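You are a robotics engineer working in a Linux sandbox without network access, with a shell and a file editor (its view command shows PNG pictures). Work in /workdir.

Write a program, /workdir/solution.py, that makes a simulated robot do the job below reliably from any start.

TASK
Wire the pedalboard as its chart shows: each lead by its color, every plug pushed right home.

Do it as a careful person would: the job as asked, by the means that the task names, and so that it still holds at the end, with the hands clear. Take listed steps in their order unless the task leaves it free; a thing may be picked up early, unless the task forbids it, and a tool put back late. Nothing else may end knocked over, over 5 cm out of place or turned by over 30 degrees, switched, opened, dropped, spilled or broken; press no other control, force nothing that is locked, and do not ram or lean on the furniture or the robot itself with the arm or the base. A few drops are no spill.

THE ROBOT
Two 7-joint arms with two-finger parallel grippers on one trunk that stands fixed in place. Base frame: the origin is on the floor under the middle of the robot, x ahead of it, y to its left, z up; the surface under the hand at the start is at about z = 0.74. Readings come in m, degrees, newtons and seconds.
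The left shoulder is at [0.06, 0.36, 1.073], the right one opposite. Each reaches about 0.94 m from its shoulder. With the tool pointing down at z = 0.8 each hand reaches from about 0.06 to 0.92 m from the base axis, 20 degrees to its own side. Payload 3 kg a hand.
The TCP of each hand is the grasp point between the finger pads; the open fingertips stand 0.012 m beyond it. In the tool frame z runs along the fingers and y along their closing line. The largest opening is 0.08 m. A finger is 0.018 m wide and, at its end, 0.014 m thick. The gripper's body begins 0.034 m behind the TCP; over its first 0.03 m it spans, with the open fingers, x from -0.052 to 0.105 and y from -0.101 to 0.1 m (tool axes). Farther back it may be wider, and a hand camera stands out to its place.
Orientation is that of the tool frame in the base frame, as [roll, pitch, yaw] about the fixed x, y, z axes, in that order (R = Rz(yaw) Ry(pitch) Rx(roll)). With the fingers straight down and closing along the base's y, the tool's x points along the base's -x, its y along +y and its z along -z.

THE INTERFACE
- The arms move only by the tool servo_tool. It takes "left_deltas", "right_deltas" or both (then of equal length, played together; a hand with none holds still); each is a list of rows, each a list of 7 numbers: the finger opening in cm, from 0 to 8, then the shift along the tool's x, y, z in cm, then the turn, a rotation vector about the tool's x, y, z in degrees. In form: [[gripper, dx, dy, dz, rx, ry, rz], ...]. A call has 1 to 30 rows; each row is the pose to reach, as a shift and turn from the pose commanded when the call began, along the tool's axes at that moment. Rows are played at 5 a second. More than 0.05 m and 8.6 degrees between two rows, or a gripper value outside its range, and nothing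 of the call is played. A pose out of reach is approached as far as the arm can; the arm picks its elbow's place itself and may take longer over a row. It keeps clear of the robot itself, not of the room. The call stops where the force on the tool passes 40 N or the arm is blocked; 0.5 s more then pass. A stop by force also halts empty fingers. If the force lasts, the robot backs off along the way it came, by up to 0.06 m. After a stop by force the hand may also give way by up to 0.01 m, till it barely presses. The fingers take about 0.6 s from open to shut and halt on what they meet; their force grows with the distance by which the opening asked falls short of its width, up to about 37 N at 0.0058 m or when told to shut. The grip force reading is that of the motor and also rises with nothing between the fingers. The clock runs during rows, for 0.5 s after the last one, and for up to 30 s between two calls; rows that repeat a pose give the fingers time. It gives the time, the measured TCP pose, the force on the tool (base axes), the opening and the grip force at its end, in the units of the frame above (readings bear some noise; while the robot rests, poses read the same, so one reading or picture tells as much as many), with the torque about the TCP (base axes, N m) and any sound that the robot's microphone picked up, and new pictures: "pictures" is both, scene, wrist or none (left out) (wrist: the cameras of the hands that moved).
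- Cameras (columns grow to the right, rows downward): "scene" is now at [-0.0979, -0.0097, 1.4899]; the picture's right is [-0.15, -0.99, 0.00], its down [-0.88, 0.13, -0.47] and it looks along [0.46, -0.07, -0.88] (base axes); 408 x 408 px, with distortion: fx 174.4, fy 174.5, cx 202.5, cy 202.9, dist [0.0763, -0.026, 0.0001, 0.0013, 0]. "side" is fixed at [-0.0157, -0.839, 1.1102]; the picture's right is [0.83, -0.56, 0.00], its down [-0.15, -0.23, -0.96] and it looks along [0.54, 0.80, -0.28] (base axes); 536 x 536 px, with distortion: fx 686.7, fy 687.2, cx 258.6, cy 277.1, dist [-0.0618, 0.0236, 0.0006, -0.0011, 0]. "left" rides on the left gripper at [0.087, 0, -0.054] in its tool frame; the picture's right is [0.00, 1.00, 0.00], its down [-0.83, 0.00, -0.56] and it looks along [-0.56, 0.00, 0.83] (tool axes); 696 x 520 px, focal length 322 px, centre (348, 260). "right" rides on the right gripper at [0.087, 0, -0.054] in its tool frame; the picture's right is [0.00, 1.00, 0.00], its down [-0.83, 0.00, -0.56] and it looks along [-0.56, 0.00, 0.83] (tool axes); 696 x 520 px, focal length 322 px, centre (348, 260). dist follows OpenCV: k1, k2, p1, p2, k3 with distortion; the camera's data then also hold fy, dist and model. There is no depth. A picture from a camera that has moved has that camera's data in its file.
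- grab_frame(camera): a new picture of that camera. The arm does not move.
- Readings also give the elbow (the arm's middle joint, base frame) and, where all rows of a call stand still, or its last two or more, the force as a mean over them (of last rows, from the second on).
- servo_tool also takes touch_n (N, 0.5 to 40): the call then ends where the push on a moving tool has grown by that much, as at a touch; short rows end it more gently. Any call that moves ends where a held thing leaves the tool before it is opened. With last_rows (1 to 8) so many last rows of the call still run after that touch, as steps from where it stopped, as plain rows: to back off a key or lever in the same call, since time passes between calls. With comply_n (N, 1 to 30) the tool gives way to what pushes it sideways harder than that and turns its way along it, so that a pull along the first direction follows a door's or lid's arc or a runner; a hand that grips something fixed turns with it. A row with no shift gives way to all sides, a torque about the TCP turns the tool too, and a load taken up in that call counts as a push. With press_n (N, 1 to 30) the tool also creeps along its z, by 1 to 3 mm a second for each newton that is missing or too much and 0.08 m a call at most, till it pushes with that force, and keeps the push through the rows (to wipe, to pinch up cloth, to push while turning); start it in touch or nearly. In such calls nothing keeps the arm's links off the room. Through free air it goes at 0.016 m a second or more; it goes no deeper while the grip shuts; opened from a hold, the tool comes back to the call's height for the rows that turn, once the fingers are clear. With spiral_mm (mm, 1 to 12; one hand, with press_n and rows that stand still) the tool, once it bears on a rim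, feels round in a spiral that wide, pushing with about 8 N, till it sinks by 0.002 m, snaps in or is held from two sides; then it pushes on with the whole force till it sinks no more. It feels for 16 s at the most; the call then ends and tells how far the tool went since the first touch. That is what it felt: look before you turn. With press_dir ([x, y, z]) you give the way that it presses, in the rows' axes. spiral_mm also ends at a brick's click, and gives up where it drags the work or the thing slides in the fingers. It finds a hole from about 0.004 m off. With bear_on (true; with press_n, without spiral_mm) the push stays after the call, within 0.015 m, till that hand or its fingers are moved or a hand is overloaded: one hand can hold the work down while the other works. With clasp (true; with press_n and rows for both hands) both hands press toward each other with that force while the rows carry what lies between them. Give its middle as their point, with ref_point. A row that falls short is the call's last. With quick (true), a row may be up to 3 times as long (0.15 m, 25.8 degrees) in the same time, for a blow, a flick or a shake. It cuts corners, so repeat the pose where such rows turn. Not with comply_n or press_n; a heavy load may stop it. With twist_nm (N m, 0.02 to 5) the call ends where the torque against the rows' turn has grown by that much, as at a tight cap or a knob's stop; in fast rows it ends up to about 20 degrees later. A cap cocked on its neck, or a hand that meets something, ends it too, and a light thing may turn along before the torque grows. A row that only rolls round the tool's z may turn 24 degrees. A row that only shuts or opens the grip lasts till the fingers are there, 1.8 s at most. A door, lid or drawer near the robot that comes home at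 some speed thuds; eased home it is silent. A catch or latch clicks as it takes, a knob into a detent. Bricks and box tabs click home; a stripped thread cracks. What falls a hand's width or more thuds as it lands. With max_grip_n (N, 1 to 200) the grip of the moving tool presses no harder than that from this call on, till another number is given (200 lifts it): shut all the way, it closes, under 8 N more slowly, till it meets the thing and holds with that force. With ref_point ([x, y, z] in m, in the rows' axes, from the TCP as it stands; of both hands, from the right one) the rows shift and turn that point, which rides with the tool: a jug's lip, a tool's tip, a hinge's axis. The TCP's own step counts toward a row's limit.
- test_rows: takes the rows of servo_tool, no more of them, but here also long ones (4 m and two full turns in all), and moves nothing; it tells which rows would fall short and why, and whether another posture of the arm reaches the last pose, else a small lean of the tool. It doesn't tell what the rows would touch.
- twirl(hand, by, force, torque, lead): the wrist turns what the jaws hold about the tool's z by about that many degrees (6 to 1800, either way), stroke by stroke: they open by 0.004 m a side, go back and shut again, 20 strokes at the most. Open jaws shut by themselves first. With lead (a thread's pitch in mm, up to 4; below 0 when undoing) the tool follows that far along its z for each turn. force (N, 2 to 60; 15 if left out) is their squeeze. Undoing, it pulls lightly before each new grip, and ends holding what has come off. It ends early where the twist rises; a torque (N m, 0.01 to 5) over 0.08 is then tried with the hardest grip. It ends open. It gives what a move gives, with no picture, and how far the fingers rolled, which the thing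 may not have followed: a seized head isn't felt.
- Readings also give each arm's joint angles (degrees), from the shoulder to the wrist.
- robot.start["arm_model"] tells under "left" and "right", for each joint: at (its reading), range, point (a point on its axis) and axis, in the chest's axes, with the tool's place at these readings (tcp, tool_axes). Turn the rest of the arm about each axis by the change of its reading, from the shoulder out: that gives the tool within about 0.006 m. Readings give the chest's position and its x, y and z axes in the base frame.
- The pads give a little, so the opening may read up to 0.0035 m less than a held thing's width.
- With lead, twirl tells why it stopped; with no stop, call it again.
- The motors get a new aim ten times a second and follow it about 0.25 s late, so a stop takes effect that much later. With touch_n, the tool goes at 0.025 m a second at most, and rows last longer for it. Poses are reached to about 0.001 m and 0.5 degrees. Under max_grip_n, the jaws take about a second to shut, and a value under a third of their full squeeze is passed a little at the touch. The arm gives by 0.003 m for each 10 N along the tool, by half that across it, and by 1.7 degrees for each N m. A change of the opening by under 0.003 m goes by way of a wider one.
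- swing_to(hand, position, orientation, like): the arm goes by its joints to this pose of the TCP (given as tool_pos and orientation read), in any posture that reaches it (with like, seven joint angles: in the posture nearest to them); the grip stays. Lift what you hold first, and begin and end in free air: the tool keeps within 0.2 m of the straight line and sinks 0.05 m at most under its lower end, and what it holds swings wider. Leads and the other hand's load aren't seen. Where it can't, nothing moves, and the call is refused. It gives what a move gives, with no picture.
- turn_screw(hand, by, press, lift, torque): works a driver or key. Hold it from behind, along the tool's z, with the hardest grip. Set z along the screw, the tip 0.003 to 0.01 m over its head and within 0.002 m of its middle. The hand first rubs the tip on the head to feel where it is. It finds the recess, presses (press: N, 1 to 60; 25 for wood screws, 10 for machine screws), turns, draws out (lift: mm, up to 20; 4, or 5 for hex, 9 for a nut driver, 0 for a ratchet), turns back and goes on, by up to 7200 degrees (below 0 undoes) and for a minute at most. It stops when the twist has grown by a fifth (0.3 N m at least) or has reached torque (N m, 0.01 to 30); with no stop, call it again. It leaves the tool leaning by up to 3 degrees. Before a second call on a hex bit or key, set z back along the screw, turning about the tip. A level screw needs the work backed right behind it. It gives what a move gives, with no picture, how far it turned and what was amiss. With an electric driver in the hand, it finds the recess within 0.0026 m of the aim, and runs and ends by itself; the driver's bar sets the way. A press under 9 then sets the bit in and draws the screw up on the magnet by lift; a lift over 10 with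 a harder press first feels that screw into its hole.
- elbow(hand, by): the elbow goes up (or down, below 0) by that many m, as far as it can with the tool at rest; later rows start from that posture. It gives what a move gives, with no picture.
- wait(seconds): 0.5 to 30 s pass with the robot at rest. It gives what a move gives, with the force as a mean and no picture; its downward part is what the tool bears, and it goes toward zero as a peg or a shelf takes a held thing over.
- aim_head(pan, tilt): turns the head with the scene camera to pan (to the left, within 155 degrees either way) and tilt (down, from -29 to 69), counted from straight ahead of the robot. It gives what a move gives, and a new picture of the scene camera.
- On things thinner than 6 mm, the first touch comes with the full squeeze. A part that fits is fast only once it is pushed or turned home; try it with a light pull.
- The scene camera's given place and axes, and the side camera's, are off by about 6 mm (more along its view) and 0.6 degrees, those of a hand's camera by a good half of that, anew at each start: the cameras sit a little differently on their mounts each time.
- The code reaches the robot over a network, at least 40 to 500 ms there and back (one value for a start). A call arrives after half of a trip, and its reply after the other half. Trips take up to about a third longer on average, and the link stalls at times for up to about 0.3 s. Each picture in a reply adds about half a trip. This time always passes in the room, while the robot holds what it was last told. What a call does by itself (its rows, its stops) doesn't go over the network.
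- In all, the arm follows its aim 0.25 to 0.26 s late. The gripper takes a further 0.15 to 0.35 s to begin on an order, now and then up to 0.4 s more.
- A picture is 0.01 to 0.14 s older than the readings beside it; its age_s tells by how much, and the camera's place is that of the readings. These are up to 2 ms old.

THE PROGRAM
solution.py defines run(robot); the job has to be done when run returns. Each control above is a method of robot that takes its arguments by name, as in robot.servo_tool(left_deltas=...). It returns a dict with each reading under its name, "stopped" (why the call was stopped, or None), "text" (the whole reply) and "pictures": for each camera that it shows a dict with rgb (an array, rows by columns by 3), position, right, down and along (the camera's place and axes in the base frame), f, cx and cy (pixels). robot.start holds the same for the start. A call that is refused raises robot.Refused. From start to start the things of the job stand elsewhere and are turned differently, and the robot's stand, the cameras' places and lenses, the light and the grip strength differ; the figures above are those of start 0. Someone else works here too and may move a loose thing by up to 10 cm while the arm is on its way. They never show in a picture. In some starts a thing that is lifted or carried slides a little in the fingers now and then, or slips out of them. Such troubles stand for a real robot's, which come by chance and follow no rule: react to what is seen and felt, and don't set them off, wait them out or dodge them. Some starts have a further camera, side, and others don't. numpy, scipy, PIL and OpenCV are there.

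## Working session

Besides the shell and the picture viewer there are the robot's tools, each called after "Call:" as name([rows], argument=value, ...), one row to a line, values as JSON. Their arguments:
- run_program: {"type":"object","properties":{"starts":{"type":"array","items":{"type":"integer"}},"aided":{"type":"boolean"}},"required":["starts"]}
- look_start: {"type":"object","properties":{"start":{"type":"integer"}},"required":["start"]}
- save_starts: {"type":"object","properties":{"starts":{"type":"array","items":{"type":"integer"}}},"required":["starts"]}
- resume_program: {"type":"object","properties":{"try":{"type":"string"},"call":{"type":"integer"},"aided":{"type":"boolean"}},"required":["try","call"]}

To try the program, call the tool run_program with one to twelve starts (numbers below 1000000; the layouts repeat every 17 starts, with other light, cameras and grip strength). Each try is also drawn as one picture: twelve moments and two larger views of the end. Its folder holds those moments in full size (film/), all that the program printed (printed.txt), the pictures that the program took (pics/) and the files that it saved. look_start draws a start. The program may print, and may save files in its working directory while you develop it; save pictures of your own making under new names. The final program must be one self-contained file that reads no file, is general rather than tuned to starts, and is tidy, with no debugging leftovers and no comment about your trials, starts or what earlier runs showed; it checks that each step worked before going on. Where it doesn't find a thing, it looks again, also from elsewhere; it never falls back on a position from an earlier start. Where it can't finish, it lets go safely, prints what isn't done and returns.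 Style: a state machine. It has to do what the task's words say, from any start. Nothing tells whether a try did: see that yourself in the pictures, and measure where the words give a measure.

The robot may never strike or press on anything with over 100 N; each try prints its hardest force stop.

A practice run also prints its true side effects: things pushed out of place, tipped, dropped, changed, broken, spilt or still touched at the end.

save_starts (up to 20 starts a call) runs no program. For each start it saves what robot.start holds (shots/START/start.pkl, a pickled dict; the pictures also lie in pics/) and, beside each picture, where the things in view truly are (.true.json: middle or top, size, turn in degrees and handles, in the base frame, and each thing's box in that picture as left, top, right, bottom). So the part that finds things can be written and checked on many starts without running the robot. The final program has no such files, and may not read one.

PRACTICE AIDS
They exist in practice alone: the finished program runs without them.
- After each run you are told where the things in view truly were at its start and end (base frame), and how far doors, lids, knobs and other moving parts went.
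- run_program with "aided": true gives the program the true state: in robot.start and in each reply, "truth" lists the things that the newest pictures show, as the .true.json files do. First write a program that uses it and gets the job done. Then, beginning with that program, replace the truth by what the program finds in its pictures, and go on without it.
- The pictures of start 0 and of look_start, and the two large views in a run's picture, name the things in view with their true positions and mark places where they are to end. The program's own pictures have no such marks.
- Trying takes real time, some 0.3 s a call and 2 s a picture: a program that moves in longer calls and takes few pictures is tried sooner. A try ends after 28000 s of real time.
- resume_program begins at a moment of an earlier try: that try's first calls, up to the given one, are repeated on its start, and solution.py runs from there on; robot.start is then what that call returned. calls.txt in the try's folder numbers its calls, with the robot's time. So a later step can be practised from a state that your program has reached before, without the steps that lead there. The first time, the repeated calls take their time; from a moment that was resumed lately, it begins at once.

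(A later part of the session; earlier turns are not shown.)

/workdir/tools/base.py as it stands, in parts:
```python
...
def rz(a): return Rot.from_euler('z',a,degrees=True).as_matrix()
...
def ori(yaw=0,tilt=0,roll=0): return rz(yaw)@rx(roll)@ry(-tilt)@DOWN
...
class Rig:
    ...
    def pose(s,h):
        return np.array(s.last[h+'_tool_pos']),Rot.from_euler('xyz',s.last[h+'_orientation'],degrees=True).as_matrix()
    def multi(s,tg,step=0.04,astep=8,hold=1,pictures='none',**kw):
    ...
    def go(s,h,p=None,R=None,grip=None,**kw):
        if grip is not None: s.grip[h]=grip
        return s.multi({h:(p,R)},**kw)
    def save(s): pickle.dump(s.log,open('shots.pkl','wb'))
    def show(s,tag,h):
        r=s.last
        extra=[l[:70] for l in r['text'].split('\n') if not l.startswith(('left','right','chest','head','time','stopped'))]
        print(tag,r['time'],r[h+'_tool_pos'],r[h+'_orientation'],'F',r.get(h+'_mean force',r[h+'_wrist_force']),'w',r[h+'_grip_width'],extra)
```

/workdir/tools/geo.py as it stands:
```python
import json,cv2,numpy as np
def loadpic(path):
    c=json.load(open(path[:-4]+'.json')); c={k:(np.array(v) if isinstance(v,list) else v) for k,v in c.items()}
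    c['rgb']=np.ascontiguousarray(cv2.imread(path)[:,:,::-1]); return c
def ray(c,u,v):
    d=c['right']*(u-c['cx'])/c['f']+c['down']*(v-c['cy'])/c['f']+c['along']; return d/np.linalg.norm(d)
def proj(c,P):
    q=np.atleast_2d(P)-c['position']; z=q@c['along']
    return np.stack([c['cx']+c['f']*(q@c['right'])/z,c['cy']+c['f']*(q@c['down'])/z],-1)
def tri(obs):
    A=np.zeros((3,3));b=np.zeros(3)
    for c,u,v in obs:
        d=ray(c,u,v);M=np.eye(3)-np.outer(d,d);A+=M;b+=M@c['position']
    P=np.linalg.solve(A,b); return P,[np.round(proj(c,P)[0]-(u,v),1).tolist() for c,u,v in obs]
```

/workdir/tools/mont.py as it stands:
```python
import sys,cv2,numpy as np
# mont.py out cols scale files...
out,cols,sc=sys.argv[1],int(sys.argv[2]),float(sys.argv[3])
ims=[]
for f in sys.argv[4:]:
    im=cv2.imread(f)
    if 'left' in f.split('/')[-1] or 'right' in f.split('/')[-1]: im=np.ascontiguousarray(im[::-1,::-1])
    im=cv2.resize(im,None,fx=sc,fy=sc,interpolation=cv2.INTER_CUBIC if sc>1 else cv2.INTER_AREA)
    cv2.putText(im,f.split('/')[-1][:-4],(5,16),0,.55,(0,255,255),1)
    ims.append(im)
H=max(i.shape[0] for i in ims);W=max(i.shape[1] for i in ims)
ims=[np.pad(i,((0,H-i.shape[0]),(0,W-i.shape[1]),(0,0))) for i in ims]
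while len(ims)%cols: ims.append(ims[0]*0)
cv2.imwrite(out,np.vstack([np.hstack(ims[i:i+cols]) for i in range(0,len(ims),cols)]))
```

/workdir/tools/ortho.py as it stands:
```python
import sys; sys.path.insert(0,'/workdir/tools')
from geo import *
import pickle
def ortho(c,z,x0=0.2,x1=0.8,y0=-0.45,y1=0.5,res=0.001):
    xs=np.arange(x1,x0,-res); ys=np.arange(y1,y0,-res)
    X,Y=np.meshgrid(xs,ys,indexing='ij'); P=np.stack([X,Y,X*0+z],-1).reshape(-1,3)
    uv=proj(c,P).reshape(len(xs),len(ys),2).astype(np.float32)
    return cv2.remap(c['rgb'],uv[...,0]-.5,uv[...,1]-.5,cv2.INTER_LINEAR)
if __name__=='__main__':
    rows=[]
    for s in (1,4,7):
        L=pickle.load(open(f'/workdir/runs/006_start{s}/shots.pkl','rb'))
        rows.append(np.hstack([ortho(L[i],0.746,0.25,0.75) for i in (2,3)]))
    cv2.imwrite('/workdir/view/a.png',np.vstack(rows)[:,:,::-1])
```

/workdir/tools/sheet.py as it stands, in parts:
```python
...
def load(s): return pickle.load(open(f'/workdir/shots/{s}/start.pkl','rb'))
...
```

View /workdir/view/a.png

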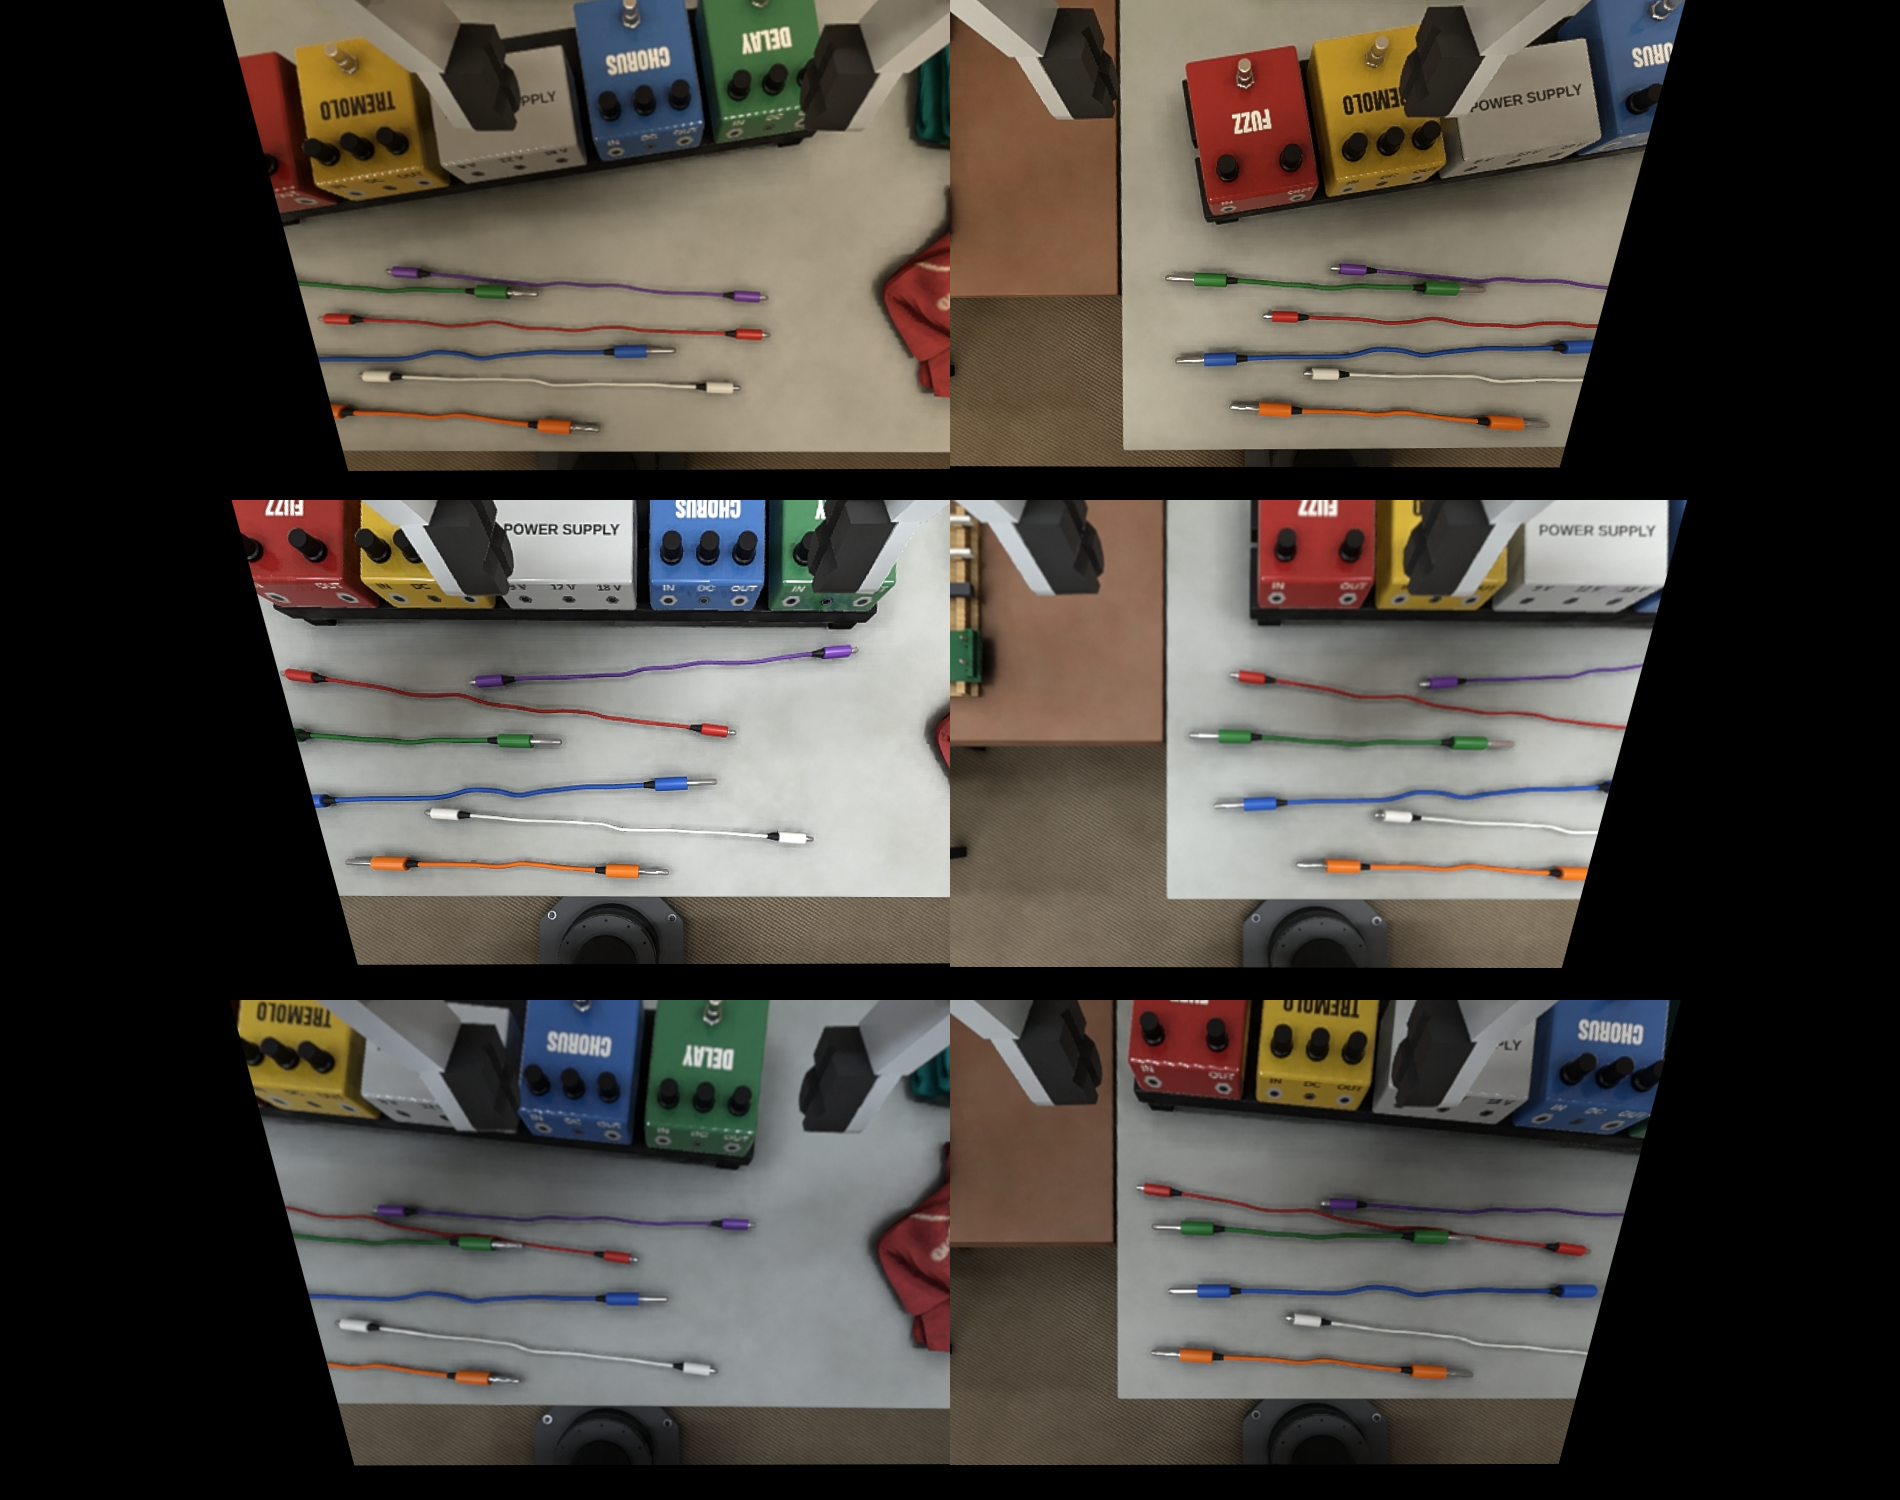

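```bash
cd /workdir
cat tools/base.py > solution.py; cat >> solution.py <<'E'
def run(robot):
    g=Rig(robot); g.grip={'left':8,'right':2.4}
    g.multi({'left':([0.42,0.25,1.05],ori(0,-5)),'right':([0.40,-0.12,1.0],ori(0,0))})
    g.go('left',[0.40,0.10,0.95],ori(-90,45),pictures='wrist',hold=2); g.show('l','left')
    g.go('right',[0.40,-0.16,1.0],ori(-85,0),hold=2)
    g.go('left',pictures='wrist',hold=2); g.show('l','right')
    g.save()
    pickle.dump(g.pose('right'),open('r.pkl','wb'))
E
cat > /tmp/t.py <<'E'
import sys; sys.path.insert(0,'/workdir/tools')
from geo import *
from base import rz
def face(c,o,yaw,w=0.13,res=0.00015):
    R=rz(yaw); a=np.arange(w,-w,-res); b=np.arange(0.012,-0.012,-res)
    B,A=np.meshgrid(b,a,indexing='ij'); P=o+A[...,None]*R[:,1]+B[...,None]*np.array([0,0,1])
    uv=proj(c,P.reshape(-1,3)).reshape(*A.shape,2).astype(np.float32)
    return cv2.remap(c['rgb'],uv[...,0]-.5,uv[...,1]-.5,cv2.INTER_CUBIC)
P='/workdir/runs/002_start0/pics/'
o=np.array([0.5349,-0.0915,0.784]); R=rz(-3.5)
rows=[face(loadpic(P+'%03d_right.png'%k),o+R[:,1]*a,-3.5) for k,a in ((5,-0.15),(8,0.02),(10,0.15),(4,0.0))]
rows.append(face(loadpic('/workdir/runs/003_start0/pics/011_right.png'),o+R[:,1]*.16,-3.5))
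cv2.imwrite('/workdir/view/a.png',np.vstack(rows)[:,:,::-1])
E
python3 /tmp/t.py
```

```text
(no output)
```

View /workdir/view/a.png

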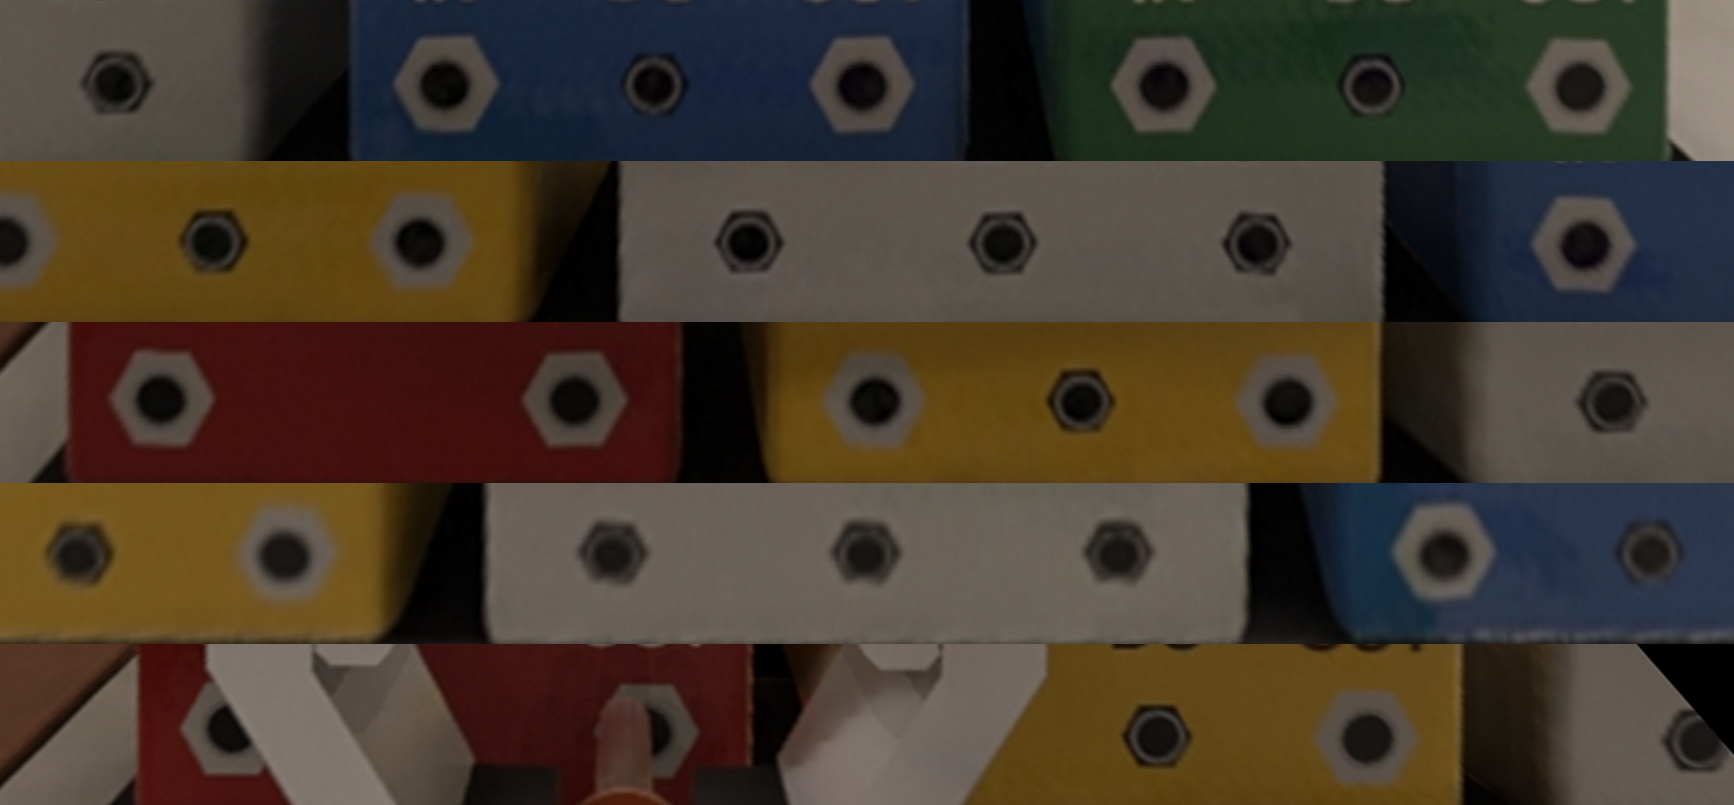

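Call:
run_program(starts=[0])

```text
start 0: the program ran to its end; ended at 11 s after 4 calls; force stops 0; side effects: none; picture: runs/007_start0/film.png
truly, at the start (base frame, m): orange lead middle [0.287, 0.031, 0.744]; orange plug middle [0.281, 0.155, 0.747], turned 3.0 degrees; orange plug middle [0.292, -0.093, 0.747], turned -178.0 degrees; white lead middle [0.316, -0.12, 0.743]; white plug middle [0.32, 0.051, 0.745], turned 178.0 degrees; white plug middle [0.314, -0.291, 0.745], turned 0.0 degrees; blue lead middle [0.352, -0.054, 0.743]; blue plug middle [0.347, 0.136, 0.747], turned 140.0 degrees; blue plug middle [0.357, -0.243, 0.747], turned 135.0 degrees; red lead middle [0.39, -0.17, 0.743]; red plug middle [0.373, 0.035, 0.745], turned -176.0 degrees; red plug middle [0.408, -0.376, 0.745], turned 6.0 degrees; green lead middle [0.482, -0.056, 0.746]; green plug middle [0.477, 0.069, 0.747], turned 1.0 degrees; green plug middle [0.494, -0.18, 0.747], turned -170.0 degrees; purple lead middle [0.468, -0.186, 0.743]
truly, at the end (base frame, m): orange lead middle [0.287, 0.031, 0.744]; orange plug middle [0.281, 0.155, 0.747], turned 3.0 degrees; orange plug middle [0.292, -0.093, 0.747], turned -178.0 degrees; white lead middle [0.316, -0.12, 0.743]; white plug middle [0.32, 0.051, 0.745], turned 178.0 degrees; white plug middle [0.314, -0.291, 0.745], turned 0.0 degrees; blue lead middle [0.352, -0.054, 0.743]; blue plug middle [0.347, 0.136, 0.747], turned 140.0 degrees; blue plug middle [0.357, -0.243, 0.747], turned 135.0 degrees; red lead middle [0.39, -0.17, 0.743]; red plug middle [0.373, 0.035, 0.745], turned -176.0 degrees; red plug middle [0.408, -0.376, 0.745], turned 6.0 degrees; green lead middle [0.482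, -0.056, 0.746]; green plug middle [0.477, 0.069, 0.747], turned 1.0 degrees; green plug middle [0.494, -0.18, 0.747], turned -170.0 degrees; purple lead middle [0.468, -0.186, 0.743]
l 5.7 [0.3995, 0.0996, 0.9506] [180.0, 44.9, 89.9] F [-0.03, -0.18, -0.13] w 0.0803 []
l 10.4 [0.3997, -0.1601, 1.0001] [-180.0, -0.1, 95.2] F [0.35, 0.1, -0.14] w 0.0236 []
```

```bash
cd /workdir; cat > /tmp/t.py <<'E'
import sys,pickle; sys.path.insert(0,'/workdir/tools')
from geo import *
L=pickle.load(open('runs/007_start0/shots.pkl','rb'))
def plane(c,o,ax,w=0.13,res=0.0003):
    a=np.arange(-w,w,res); b=np.arange(0.14,-0.03,-res)
    B,A=np.meshgrid(b,a,indexing='ij'); P=o+A[...,None]*ax+B[...,None]*np.array([0,0,1])
    uv=proj(c,P.reshape(-1,3)).reshape(*A.shape,2).astype(np.float32)
    im=cv2.remap(c['rgb'],uv[...,0]-.5,uv[...,1]-.5,cv2.INTER_CUBIC)
    for k in range(-120,121,20):
        x=int((k/1000+w)/res); cv2.line(im,(x,0),(x,im.shape[0]),(0,255,0),1); cv2.putText(im,str(k),(x+2,12),0,.4,(255,255,0))
    for k in range(-20,141,20):
        y=int((0.14-k/1000)/res); cv2.line(im,(0,y),(im.shape[1],y),(0,255,0),1); cv2.putText(im,str(k),(2,y-2),0,.4,(255,255,0))
    return im
a=plane(L[0],np.array([0.4,-0.12,1.0]),np.array([1.,0,0]))
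b=plane(L[1],np.array([0.4,-0.16,1.0]),np.array([0.996,0.087,0]))
cv2.imwrite('view/a.png',np.vstack([np.hstack([a,b])])[:,:,::-1])
E
python3 /tmp/t.py
```

```text
(no output)
```

View /workdir/view/a.png

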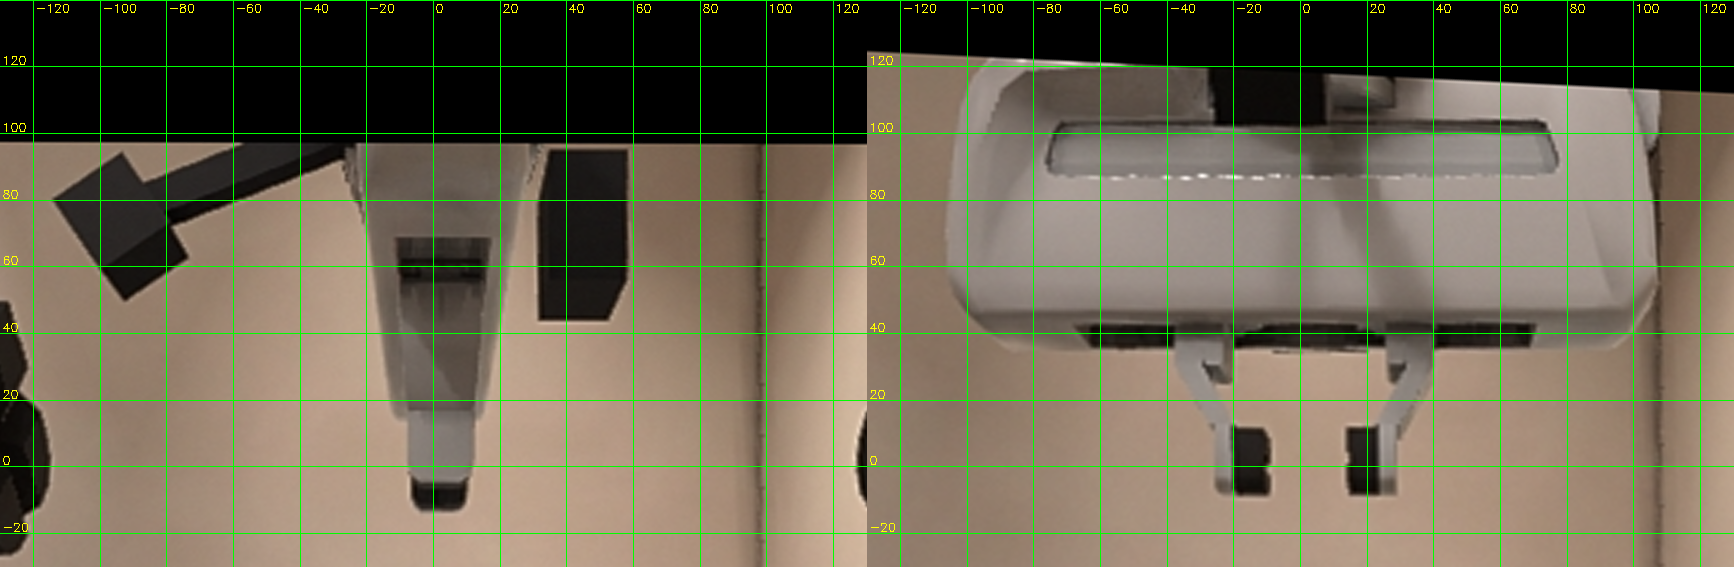

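```bash
cd /workdir
mkdir -p src; cat > src/a_head.py <<'E'
"""Wire a pedalboard as its chart shows.

A state machine calibrates the hand cameras on the jacks, reads the chart, and then, plug by
plug, looks at the table, picks a plug up, measures how it sits in the fingers and pushes it
home. Lengths are in metres and angles in degrees.
"""
from dataclasses import dataclass

import cv2
import numpy as np
from scipy import ndimage
from scipy.optimize import least_squares
from scipy.spatial.transform import Rotation

HANDS = ("left", "right")
UP = np.array([0.0, 0.0, 1.0])
TABLE_Z = 0.74


# ---------------------------------------------------------------- the things of the job

@dataclass(frozen=True)
class PlugShape:
    """A plug along its axis: a black cone at the cable, a coloured body, a metal pin."""
    body: float
    radius: float
    pin: float
    pin_radius: float
    cone: float
    cone_radius: float
    cable_radius: float


AUDIO = PlugShape(0.034, 0.007, 0.029, 0.0032, 0.010, 0.0042, 0.0025)
DC = PlugShape(0.027, 0.0055, 0.009, 0.00275, 0.010, 0.0035, 0.0018)
LEAD_SHAPE = {"orange": AUDIO, "blue": AUDIO, "green": AUDIO, "white": DC, "purple": DC, "red": DC}
CABLE_LENGTH = {"orange": 0.18, "blue": 0.31, "green": 0.18, "white": 0.30, "purple": 0.30, "red": 0.37}
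HUE = {"red": 0.0, "orange": 24.0, "yellow": 47.0, "green": 125.0, "blue": 218.0, "purple": 272.0}

# The board's frame has its origin at the middle jack, x into the pedals and y to the left.
JACKS = (("fuzz in", 0.256, AUDIO), ("fuzz out", 0.194, AUDIO),
         ("tremolo in", 0.149, AUDIO), ("tremolo DC", 0.118, DC), ("tremolo out", 0.087, AUDIO),
         ("9 V", 0.038, DC), ("12 V", 0.0, DC), ("18 V", -0.038, DC),
         ("chorus in", -0.087, AUDIO), ("chorus DC", -0.118, DC), ("chorus out", -0.149, AUDIO),
         ("delay in", -0.194, AUDIO), ("delay DC", -0.225, DC), ("delay out", -0.256, AUDIO))
JACK_Y = np.array([jack[1] for jack in JACKS])
JACK_HEIGHT = 0.047
PEDALS = (("red", 0.225), ("yellow", 0.118), ("blue", -0.118), ("green", -0.225))
PEDAL_TOP = 0.019
KNOB_TOP = 0.036


# ---------------------------------------------------------------- geometry

def turn(axis, angle):
    return Rotation.from_euler(axis, angle, degrees=True).as_matrix()


def tool_axes(yaw, tilt=0.0, roll=0.0):
    """Fingers down, the camera looking towards `yaw`; tilt swings the fingers forward."""
    return turn("z", yaw) @ turn("x", roll) @ turn("y", -tilt) @ np.diag([-1.0, 1.0, -1.0])


def direction(yaw, pitch=0.0):
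    yaw, pitch = np.radians(yaw), np.radians(pitch)
    return np.array([np.cos(yaw) * np.cos(pitch), np.sin(yaw) * np.cos(pitch), np.sin(pitch)])


def wrap(angle):
    return (angle + 180.0) % 360.0 - 180.0


def unit(vector):
    return vector / np.linalg.norm(vector, axis=-1, keepdims=True)


def grid(*ranges):
    """All combinations of the given values, in the last axis."""
    return np.stack(np.meshgrid(*ranges, indexing="ij"), -1)


class Board:
    def __init__(self, x, y, z, yaw):
        self.origin = np.array([x, y, z], float)
        self.yaw = float(yaw)
        self.axes = turn("z", yaw)

    def to_base(self, points):
        return self.origin + np.asarray(points, float) @ self.axes.T

    def to_board(self, points):
        return (np.asarray(points, float) - self.origin) @ self.axes

    def jack(self, index):
        return self.origin + np.multiply.outer(JACK_Y[index], self.axes[:, 1])


# ---------------------------------------------------------------- cameras

class Camera:
    """A hand's camera: where it sits in the tool frame, and its colour cast."""

    def __init__(self, picture, tcp, axes):
        self.f = picture["f"]
        self.centre = np.array([picture["cx"], picture["cy"]]) - 0.5
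        self.given_place = axes.T @ (np.array(picture["position"]) - tcp)
        given = np.column_stack([picture[key] for key in ("right", "down", "along")])
        self.given_axes = Rotation.from_matrix(axes.T @ given).as_matrix()
        self.white = np.full(3, 160.0, np.float32)
        self.correct(np.zeros(6))

    def correct(self, error):
        self.error = np.array(error)
        self.place = self.given_place + error[:3]
        self.axes = Rotation.from_rotvec(error[3:]).as_matrix() @ self.given_axes


class View:
    """A picture of a hand's camera, with the tool's pose when it was taken."""

    def __init__(self, camera, rgb, tcp, axes, opening):
        self.camera, self.rgb, self.tcp, self.axes, self.opening = camera, rgb, tcp, axes, opening
        self.free = self.finger_mask()

    @property
    def eye(self):
        return self.tcp + self.axes @ self.camera.place

    @property
    def image(self):
        """Colours relative to that of the table."""
        return self.rgb.astype(np.float32) / self.camera.white

    def project(self, points):
        local = (np.asarray(points) - self.eye) @ (self.axes @ self.camera.axes)
        return self.camera.centre + self.camera.f * local[..., :2] / np.maximum(local[..., 2:], 1e-3)

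    def ray(self, pixels):
        flat = (np.asarray(pixels, float) - self.camera.centre) / self.camera.f
        local = np.concatenate([flat, np.ones_like(flat[..., :1])], -1)
        return local @ (self.axes @ self.camera.axes).T

    def finger_mask(self):
        """1 where the picture shows the room, 0 where the hand's own fingers may be."""
        mask = np.ones(self.rgb.shape[:2], np.uint8)
        margin = 0.0005 if self.camera.error.any() else 0.004
        for side in (-1, 1):
            def slab(inner, outer, z):
                ys = side * (self.opening / 2 + np.array([inner - margin, outer + margin]))
                return grid([-0.0095, 0.0095], ys, [z]).reshape(-1, 3)
            pad = [slab(0.0, 0.015, 0.012 + margin), slab(0.0, 0.015, -0.009 - margin)]
            shank = [slab(0.008, 0.016, -0.008), slab(0.008, 0.030, -0.026), slab(0.006, 0.030, -0.04)]
            for part in (pad, shank):
                pixels = self.project(self.tcp + np.vstack(part) @ self.axes.T)
                cv2.fillConvexPoly(mask, cv2.convexHull(np.round(pixels).astype(np.int32)), 0)
        return mask

    def sample(self, points, image=None):
        """Colours at a 2-D array of points, and which of these the picture shows."""
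        pixels = self.project(points).astype(np.float32)
        return lookup(self.image if image is None else image, pixels), lookup(self.free, pixels) > 0


def lookup(image, pixels):
    return cv2.remap(image, np.ascontiguousarray(pixels, np.float32), None, cv2.INTER_LINEAR)


def ramp(value, low, high):
    return np.clip((value - low) / (high - low), 0.0, 1.0)


def colour_share(image, colour):
    """How surely each pixel has this saturated colour, from 0 to 1."""
    hue, saturation, value = np.moveaxis(cv2.cvtColor(image, cv2.COLOR_RGB2HSV), -1, 0)
    width = 11.0 if colour in ("red", "orange", "yellow") else 26.0
    off = np.abs(wrap(hue - HUE[colour]))
    return ramp(off, 1.3 * width, 0.8 * width) * ramp(saturation, 0.25, 0.5) * ramp(value, 0.06, 0.14)


def set_white(view):
    """Takes the camera's white from the grey that fills most of a picture of the table."""
    pixels = view.rgb[view.free > 0][::7].astype(np.float32)
    pixels = pixels[pixels.min(1) > 0.8 * np.median(pixels.min(1))]
    cast = np.log(pixels[:, [0, 2]] / pixels[:, 1:2])
    counts, red, blue = np.histogram2d(*cast.T, bins=60, range=[[-0.3, 0.3], [-0.45, 0.3]])
    i, j = np.unravel_index(ndimage.gaussian_filter(counts, 1.5).argmax(), counts.shape)
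    near = np.hypot(cast[:, 0] - red[i], cast[:, 1] - blue[j]) < 0.05
    view.camera.white = np.median(pixels[near], 0).astype(np.float32)

E
cat > src/b_board.py <<'E'

# ---------------------------------------------------------------- finding the board

def locate_pedals(views):
    """The board's rough pose from the row of coloured pedal tops, or None."""
    step = 0.005
    xs, ys = np.arange(0.25, 1.05, step), np.arange(-0.7, 0.7, step)
    points = grid(xs, ys, [TABLE_Z + JACK_HEIGHT + PEDAL_TOP])[:, :, 0]
    samples = [view.sample(points) for view in views]
    seen = np.maximum(sum(shown.astype(np.float32) for _, shown in samples), 1)
    maps = {}
    for colour, _ in PEDALS:
        share = sum(colour_share(image, colour) * shown for image, shown in samples) / seen
        maps[colour] = 2.0 * cv2.blur(share, (27, 19)) - 1.5 * cv2.blur(share, (39, 31))
    best = (0.0, None)
    for yaw in np.arange(-40.0, 40.1, 1.0):
        score = 0.0
        for colour, y in PEDALS:
            shift = turn("z", yaw) @ [0.05, y, 0.0] / step
            score = score + ndimage.shift(maps[colour], -shift[:2], order=1)
        i, j = np.unravel_index(score.argmax(), score.shape)
        if score[i, j] > best[0]:
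            best = (score[i, j], Board(xs[i], ys[j], TABLE_Z + JACK_HEIGHT, yaw))
    return best[1] if best[0] > 1.6 else None


def jack_pattern(shape, step):
    """A jack as it looks from the front: a dark hole in a light nut, or in a dark one."""
    half = int(round((0.006 if shape is AUDIO else 0.0072) / step))
    a, b = np.mgrid[-half:half + 1, -half:half + 1] * step
    radius = np.hypot(a, b)
    if shape is AUDIO:
        pattern = ramp(radius, 0.0031, 0.0041)
    else:
        pattern = 0.45 * ramp(radius, 0.0025, 0.0033) + 0.55 * ramp(radius, 0.0043, 0.0053)
    return pattern.astype(np.float32)


def jack_response(view, board, shape, ys, zs):
    """How much each spot of the pedals' face looks like a jack of this shape."""
    step = abs(ys[1] - ys[0])
    pattern = jack_pattern(shape, step)
    half = len(pattern) // 2
    pad = lambda v: np.linspace(v[0] - half * step, v[-1] + half * step, len(v) + 2 * half)
    image, shown = view.sample(board.to_base(grid([0.0], pad(ys), pad(zs))[0]))
    light = image.mean(-1) if shape is AUDIO else image.max(-1)
    response = cv2.matchTemplate(light, pattern, cv2.TM_CCOEFF_NORMED)
    whole = cv2.erode(shown.astype(np.uint8), np.ones(pattern.shape, np.uint8))
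    return response * whole[half:-half, half:-half]


def match_row(view, board):
    """Shifts and turns a rough board pose until its row of jacks lies on those in the picture."""
    step = 0.0008
    ys, zs = np.arange(-0.32, 0.32, step), np.arange(-0.05, 0.05, step)
    maps = {}
    for shape in (AUDIO, DC):
        response = ramp(jack_response(view, board, shape, ys, zs), 0.5, 0.85)
        maps[shape] = cv2.GaussianBlur(cv2.dilate(response, np.ones((3, 3))), (0, 0), 1.2)
    moves = grid(np.arange(-0.036, 0.0361, 0.002), np.arange(-0.026, 0.0261, 0.0013), np.arange(-5, 5.1, 0.25))
    moves = moves.reshape(len(moves), -1, 3)
    eye = board.to_board(view.eye)
    score = 0.0
    for _, y, shape in JACKS:
        yaw = np.radians(moves[..., 2])
        x, y = moves[..., 0] - y * np.sin(yaw), moves[..., 1] + y * np.cos(yaw)
        along = eye[0] / (eye[0] - x)
        rows = (eye[1] + along * (y - eye[1]) - ys[0]) / step
        columns = (eye[2] * (1 - along) - zs[0]) / step
        score = score + lookup(maps[shape], np.stack([columns, rows], -1))
    x, y, yaw = moves[np.unravel_index(score.argmax(), score.shape)]
    return Board(*board.to_base([x, y, 0.0]), board.yaw + yaw), float(score.max())


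def spot_jacks(view, board, reach, skip=()):
    """The jacks that show within `reach` of where they should be, as (index, pixel)."""
    step = 0.00025
    offsets = np.arange(-reach, reach + step / 2, step)
    found = []
    for index, (_, y, shape) in enumerate(JACKS):
        sight = board.jack(index) - view.eye
        if index in skip or np.linalg.norm(sight) > 0.36 or unit(sight) @ board.axes[:, 0] < 0.4:
            continue
        response = jack_response(view, board, shape, y + offsets, offsets)
        i, j = np.unravel_index(response.argmax(), response.shape)
        if response[i, j] < 0.75 or not (0 < i < len(offsets) - 1 and 0 < j < len(offsets) - 1):
            continue
        across, down = response[i - 1:i + 2, j], response[i, j - 1:j + 2]
        if min(across.min(), down.min()) > 0:
            spot = [0.0, y + offsets[i] + step * vertex(across), offsets[j] + step * vertex(down)]
            found.append((index, view.project(board.to_base(spot))))
    return found


def vertex(three):
    """Where a parabola through three values peaks, from the middle one."""
    bend = three[0] - 2 * three[1] + three[2]
    return float(np.clip(0.5 * (three[0] - three[2]) / bend, -1, 1)) if bend < 0 else 0.0


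def adjust(sightings, board, camera=None):
    """Fits the board's pose, and the camera's mounting if one is given, to sighted jacks.

    Returns the board and the median miss in pixels.
    """
    sightings = [(view, [i for i, _ in found], np.array([p for _, p in found])) for view, found in sightings if found]
    start = np.r_[board.origin, np.radians(board.yaw)]
    spread = np.array([0.02, 0.02, 0.004, 0.05] if camera else [0.004, 0.004, 0.0003, 0.006])
    if camera:
        start, spread = np.r_[start, np.zeros(6)], np.r_[spread, [0.004] * 3, [0.008] * 3]

    def misses(x):
        values = start + x * spread
        if camera:
            camera.correct(values[4:])
        trial = Board(*values[:3], np.degrees(values[3]))
        return trial, np.vstack([view.project(trial.jack(index)) - pixels for view, index, pixels in sightings])

    fit = least_squares(lambda x: np.r_[misses(x)[1].ravel() / 0.3, x], np.zeros(len(start)), loss="soft_l1")
    board, miss = misses(fit.x)
    return board, float(np.median(np.linalg.norm(miss, axis=1)))

E
cat > tools/dev.py <<'E'
import sys,glob,pickle,json,time
import numpy as np
src=''.join(open(f).read() for f in sorted(glob.glob('/workdir/src/[a-y]_*.py')))
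open('/tmp/sol_dev.py','w').write(src); sys.path.insert(0,'/tmp')
from sol_dev import *
def old_views(path):
    L=pickle.load(open(path,'rb')); cams={}; V=[]
    for c in L:
        h=c['hand']
        if h not in cams: cams[h]=Camera(c,*c['tcp'])
        v=View(cams[h],c['rgb'],*c['tcp'],c['width']); v.hand=h; V.append(v)
    return cams,V
def save(name,im):
    if im.dtype!=np.uint8: im=np.clip(im*160,0,255).astype(np.uint8)
    cv2.imwrite('/workdir/view/'+name+'.png',im[:,:,::-1] if im.ndim==3 else im)
def tile(ims,cols):
    H=max(i.shape[0] for i in ims);W=max(i.shape[1] for i in ims)
    ims=[np.pad(i,((0,H-i.shape[0]),(0,W-i.shape[1]),(0,0))) for i in ims]
    while len(ims)%cols: ims.append(ims[0]*0)
    return np.vstack([np.hstack(ims[i:i+cols]) for i in range(0,len(ims),cols)])
E
cat > /tmp/t.py <<'E'
import sys; sys.path.insert(0,'/workdir/tools')
from dev import *
for s in range(12):
    cams,V=old_views(f'/workdir/runs/006_start{s}/shots.pkl')
    for v in V[2:]: set_white(v)
    t=time.time(); b=locate_pedals(V[:2]); t1=time.time()
    print(s,[c.white.tolist() for c in cams.values()],np.round(b.origin,3),b.yaw,'%.1f'%(t1-t),end=' | ')
    for v in V[:2]:
        m,sc=match_row(v,b); print(np.round(b.to_board(m.origin)[:2]*1000),m.yaw,'%.1f'%sc,len(spot_jacks(v,m,0.004)),end=' | ')
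    print('%.1f'%(time.time()-t1))
E
python3 /tmp/t.py
```

```text
0 [[141.0, 130.0, 118.0], [134.0, 123.0, 111.0]] [ 0.525 -0.095  0.787] 0.0 0.8 | [8. 5.] -3.75 8.6 0 | [8. 1.] -4.0 6.9 0 | 0.4
1 [[151.0, 140.0, 118.0], [147.0, 139.0, 121.0]] [ 0.565 -0.035  0.787] 10.0 0.5 | [-0. -0.] 8.75 7.8 0 | [6. 3.] 9.5 10.4 0 | 0.2
2 [[135.0, 127.0, 115.0], [135.0, 125.0, 114.0]] [0.665 0.01  0.787] 0.0 0.4 | [-14.  12.] 2.5 10.0 0 | [-16.   5.] 3.75 9.0 0 | 0.2
3 [[187.0, 171.0, 151.0], [156.0, 145.0, 129.0]] [0.55  0.07  0.787] -4.0 0.4 | [-12.  -1.] 0.5 9.2 0 | [-8. -3.] 0.25 12.5 0 | 0.2
4 [[195.0, 197.0, 192.0], [178.0, 180.0, 174.0]] [ 0.65  -0.08   0.787] 0.0 0.4 | [-24.  -0.] -0.5 11.7 0 | [-26.  -1.] -0.75 9.3 0 | 0.2
5 [[178.0, 158.0, 137.0], [191.0, 179.0, 160.0]] [0.695 0.04  0.787] 4.0 0.4 | [-22.   8.] 5.25 9.7 0 | [-12.  10.] 5.5 7.9 0 | 0.2
6 [[131.0, 126.0, 125.0], [116.0, 123.0, 122.0]] [ 0.575 -0.01   0.787] 2.0 0.4 | [-18.  -0.] 5.25 9.8 0 | [-6. -4.] 4.75 7.7 0 | 0.2
7 [[131.0, 136.0, 136.0], [123.0, 125.0, 121.0]] [0.595 0.03  0.787] -2.0 0.4 | [12. -0.] -6.25 9.1 0 | [22.  1.] -5.25 12.3 0 | 0.2
8 [[174.0, 165.0, 146.0], [143.0, 139.0, 126.0]] [ 0.51  -0.015  0.787] 10.0 0.4 | [4. 6.] 7.75 9.5 0 | [4. 5.] 8.0 7.6 2 | 0.2
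9 [[137.0, 127.0, 113.0], [172.0, 161.0, 146.0]] [0.62  0.08  0.787] -8.0 0.4 | [-4. -4.] -6.0 9.1 0 | [-10.  -0.] -5.5 13.3 0 | 0.2
10 [[195.0, 186.0, 174.0], [164.0, 152.0, 139.0]] [0.645 0.12  0.787] -4.0 0.6 | [-18.   1.] -2.75 8.5 0 | [-14.   4.] -1.75 11.0 0 | 0.3
11 [[173.0, 162.0, 144.0], [185.0, 174.0, 157.0]] [ 0.595 -0.105  0.787] -4.0 0.6 | [36. -7.] -3.25 7.8 0 | [36. -8.] -3.5 8.1 0 | 0.3
```

```bash
cd /workdir; df -h /workdir | tail -1; python3 - <<'E'
import re
p='src/b_board.py'; s=open(p).read()
s=s.replace("np.arange(-0.32, 0.32, step), np.arange(-0.05, 0.05, step)","np.arange(-0.32, 0.32, step), np.arange(-0.08, 0.06, step)")
s=s.replace("np.arange(-0.036, 0.0361, 0.002)","np.arange(-0.05, 0.0501, 0.002)").replace("np.arange(-5, 5.1, 0.25)","np.arange(-6, 6.1, 0.25)")
open(p,'w').write(s)
E
cat > src/m_arms.py <<'E'

# ---------------------------------------------------------------- moving the arms

@dataclass(frozen=True)
class Pose:
    """A pose of the tool. The yaw is not wrapped, so it tells which way the wrist has turned."""
    position: np.ndarray
    yaw: float
    tilt: float = 0.0
    roll: float = 0.0

    @property
    def axes(self):
        return tool_axes(self.yaw, self.tilt, self.roll)

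    @property
    def values(self):
        return np.r_[self.position, self.yaw, self.tilt, self.roll]

    @staticmethod
    def of(values):
        return Pose(np.array(values[:3]), *values[3:])

    def at(self, position):
        return Pose(np.array(position, float), self.yaw, self.tilt, self.roll)

    def shifted(self, shift):
        return self.at(self.position + shift)

    def at_height(self, z):
        return self.at([self.position[0], self.position[1], z])


class Arms:
    """Moves the hands to poses in the base frame and keeps the latest readings."""

    def __init__(self, robot):
        self.robot = robot
        self.reading = robot.start
        self.heard = ""
        self.aim = {hand: self.pose(hand, 0.0) for hand in HANDS}
        self.opening = {hand: min(self.width(hand), 0.08) for hand in HANDS}
        self.cameras = {hand: Camera(robot.start["pictures"][hand], *self.frame(hand)) for hand in HANDS}

    def frame(self, hand):
        axes = Rotation.from_euler("xyz", self.reading[hand + "_orientation"], degrees=True).as_matrix()
        return np.array(self.reading[hand + "_tool_pos"], float), axes

    def pose(self, hand, near_yaw=None):
        position, axes = self.frame(hand)
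        near_yaw = self.aim[hand].yaw if near_yaw is None else near_yaw
        yaw, roll, pitch = Rotation.from_matrix(axes @ tool_axes(0.0).T).as_euler("ZXY", degrees=True)
        return Pose(position, near_yaw + wrap(yaw - near_yaw), -pitch, roll)

    def width(self, hand):
        return self.reading[hand + "_grip_width"]

    def force(self, hand):
        return np.array(self.reading.get(hand + "_mean force", self.reading[hand + "_wrist_force"]), float)

    def view(self, hand):
        """The picture of this hand's camera from the last move, or else a new one."""
        picture = self.reading["pictures"].get(hand) or self.robot.grab_frame(camera=hand)["pictures"][hand]
        return View(self.cameras[hand], np.asarray(picture["rgb"]), *self.frame(hand), self.width(hand))

    def rows(self, hand, poses):
        aim = self.aim[hand]
        axes = aim.axes
        return [[100 * self.opening[hand], *map(float, 100 * axes.T @ (pose.position - aim.position)),
                 *map(float, Rotation.from_matrix(axes.T @ pose.axes).as_rotvec(degrees=True))] for pose in poses]

    def path(self, start, goals, step, swing):
        """Poses in short steps through the goals."""
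        poses = []
        for goal in goals:
            change = goal.values - start.values
            count = int(max(1, np.ceil(np.linalg.norm(change[:3]) / step), np.ceil(np.linalg.norm(change[3:]) / swing)))
            poses += [Pose.of(start.values + change * k / count) for k in range(1, count + 1)]
            start = goal
        return poses

    def move(self, hand, *goals, opening=None, **options):
        if opening is not None:
            self.opening[hand] = opening
        return self.move_both({hand: goals or [self.aim[hand]]}, **options)

    def move_both(self, goals, step=0.04, swing=8.0, rest=0, look=False, **options):
        """Plays the hands' paths together. True if nothing stopped them and they arrived."""
        paths = {hand: self.path(self.aim[hand], way, step, swing) for hand, way in goals.items()}
        count = max(map(len, paths.values())) + max(rest, 2 * look)
        paths = {hand: path + path[-1:] * (count - len(path)) for hand, path in paths.items()}
        self.heard = ""
        for first in range(0, count, 30):
            parts = {hand: path[first:first + 30] for hand, path in paths.items()}
            rows = {hand + "_deltas": self.rows(hand, part) for hand, part in parts.items()}
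            pictures = "wrist" if look and first + 30 >= count else "none"
            self.reading = self.robot.servo_tool(pictures=pictures, **rows, **options)
            self.heard += str(self.reading.get("heard", ""))
            arrived = [self.note_aim(hand, part) for hand, part in parts.items()]
            if not all(arrived):
                return False
        return True

    def note_aim(self, hand, poses):
        """Follows the pose that the robot was last told to reach. False if it did not get there."""
        goal = poses[-1]
        if self.reading["stopped"]:
            position = self.frame(hand)[0]
            self.aim[hand] = self.pose(hand, min(poses, key=lambda p: np.linalg.norm(p.position - position)).yaw)
            return False
        pose = self.pose(hand, goal.yaw)
        miss = pose.values - goal.values
        load = np.linalg.norm(self.force(hand))
        if np.linalg.norm(miss[:3]) > 0.006 + 0.0004 * load or np.abs(miss[3:]).max() > 3.0:
            self.aim[hand] = pose
            return False
        self.aim[hand] = Pose.of(goal.values + (0.3 * miss if load < 2.0 else 0.0))
        return True

E
cat > src/z_tail.py <<'E'

import pickle as _pickle
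_LOG = []
_view = Arms.view
def _logged(self, hand):
    v = _view(self, hand)
    import sys as _s
    f = _s._getframe(1)
    _LOG.append(dict(hand=hand, sum=int(v.rgb.sum()), tcp=v.tcp, axes=v.axes, opening=v.opening, tag=f.f_code.co_name, time=self.reading.get('time'),
        given=(v.camera.given_place, v.camera.given_axes), error=v.camera.error, white=v.camera.white, extra=dict(_EXTRA)))
    _pickle.dump(_LOG, open('views.pkl', 'wb'))
    return v
_EXTRA = {}
Arms.view = _logged
E
cat >> tools/dev.py <<'E'
def run_views(run,final=True):
    run=sorted(glob.glob(f'/workdir/runs/{run}*'))[0]
    L=pickle.load(open(run+'/views.pkl','rb')); files={}
    for f in glob.glob(run+'/pics/*.png'):
        if f.endswith(('left.png','right.png')):
            im=np.ascontiguousarray(cv2.imread(f)[:,:,::-1]); files[int(im.sum())]=(f,im)
    cams={};V=[]
    for c in L:
        h=c['hand']
        if h not in cams:
            k=Camera.__new__(Camera); k.f=322.4; k.centre=np.array([347.5,259.5]); k.given_place,k.given_axes=c['given']; k.white=c['white']; k.correct(c['error']); cams[h]=k
        if final: cams[h].white=c['white']; cams[h].correct(c['error'])
    for c in L:
        f,im=files[c['sum']]
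        v=View(cams[c['hand']],im,c['tcp'],c['axes'],c['opening']); v.hand=c['hand']; v.tag=c['tag']; v.file=f; v.time=c['time']; v.extra=c.get('extra',{}); V.append(v)
    return cams,V
E
cat > /tmp/exp.py <<'E'
def run(robot):
    arms=Arms(robot); arms.opening={h:0.08 for h in HANDS}
    side={'left':1,'right':-1}
    arms.move_both({h:[Pose(np.array([0.45,0.02+0.19*side[h],1.04]),0,8)] for h in HANDS},look=True)
    V=[arms.view(h) for h in HANDS]
    for v in V: set_white(v)
    b=locate_pedals(V)
    m=[match_row(v,b) for v in V]
    print([(np.round(x.origin,4),x.yaw,s) for x,s in m],b.origin,b.yaw)
    b=max(m,key=lambda x:x[1])[0]
    park={h:Pose(np.array([0.36,0.48*side[h],1.02]),0) for h in HANDS}
    for h,o in (('left','right'),('right','left')):
        s=side[h]
        for k,(x,y,z,yaw,tilt) in enumerate([(-.07,.12,.075,0,20),(-.06,.10,.06,-40,10),(-.06,.06,.06,40,10),(-.06,.10,.06,0,-8),(-.05,.10,.11,0,46)]):
            goals={h:[Pose(b.to_base([x,y*s,z]),b.yaw+yaw*s,tilt)]}
            if k==0: arms.move(o,park[o])
            ok=arms.move_both(goals,look=True); arms.view(h)
            if not ok: print('short',h,k,arms.reading['stopped'])
        if h=='right':
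            ok=arms.move(h,Pose(b.to_base([-0.02,0.04,0.22]),0,48),look=True); arms.view(h); print(ok)
    print(arms.reading['time'])
E
cat > build.sh <<'E'
#!/bin/bash
# build.sh [extra.py] : dev build with logging tail;  build.sh final : clean build
cd /workdir
if [ "$1" = final ]; then cat src/[a-y]_*.py > solution.py; else cat src/[a-y]_*.py src/z_tail.py $1 > solution.py; fi
python3 -m py_compile solution.py && wc -l solution.py; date
E
chmod +x build.sh; ./build.sh /tmp/exp.py
```

```text
/dev/vda        252G  1.7G   80G   2% /
465 solution.py
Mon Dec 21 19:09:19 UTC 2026
```

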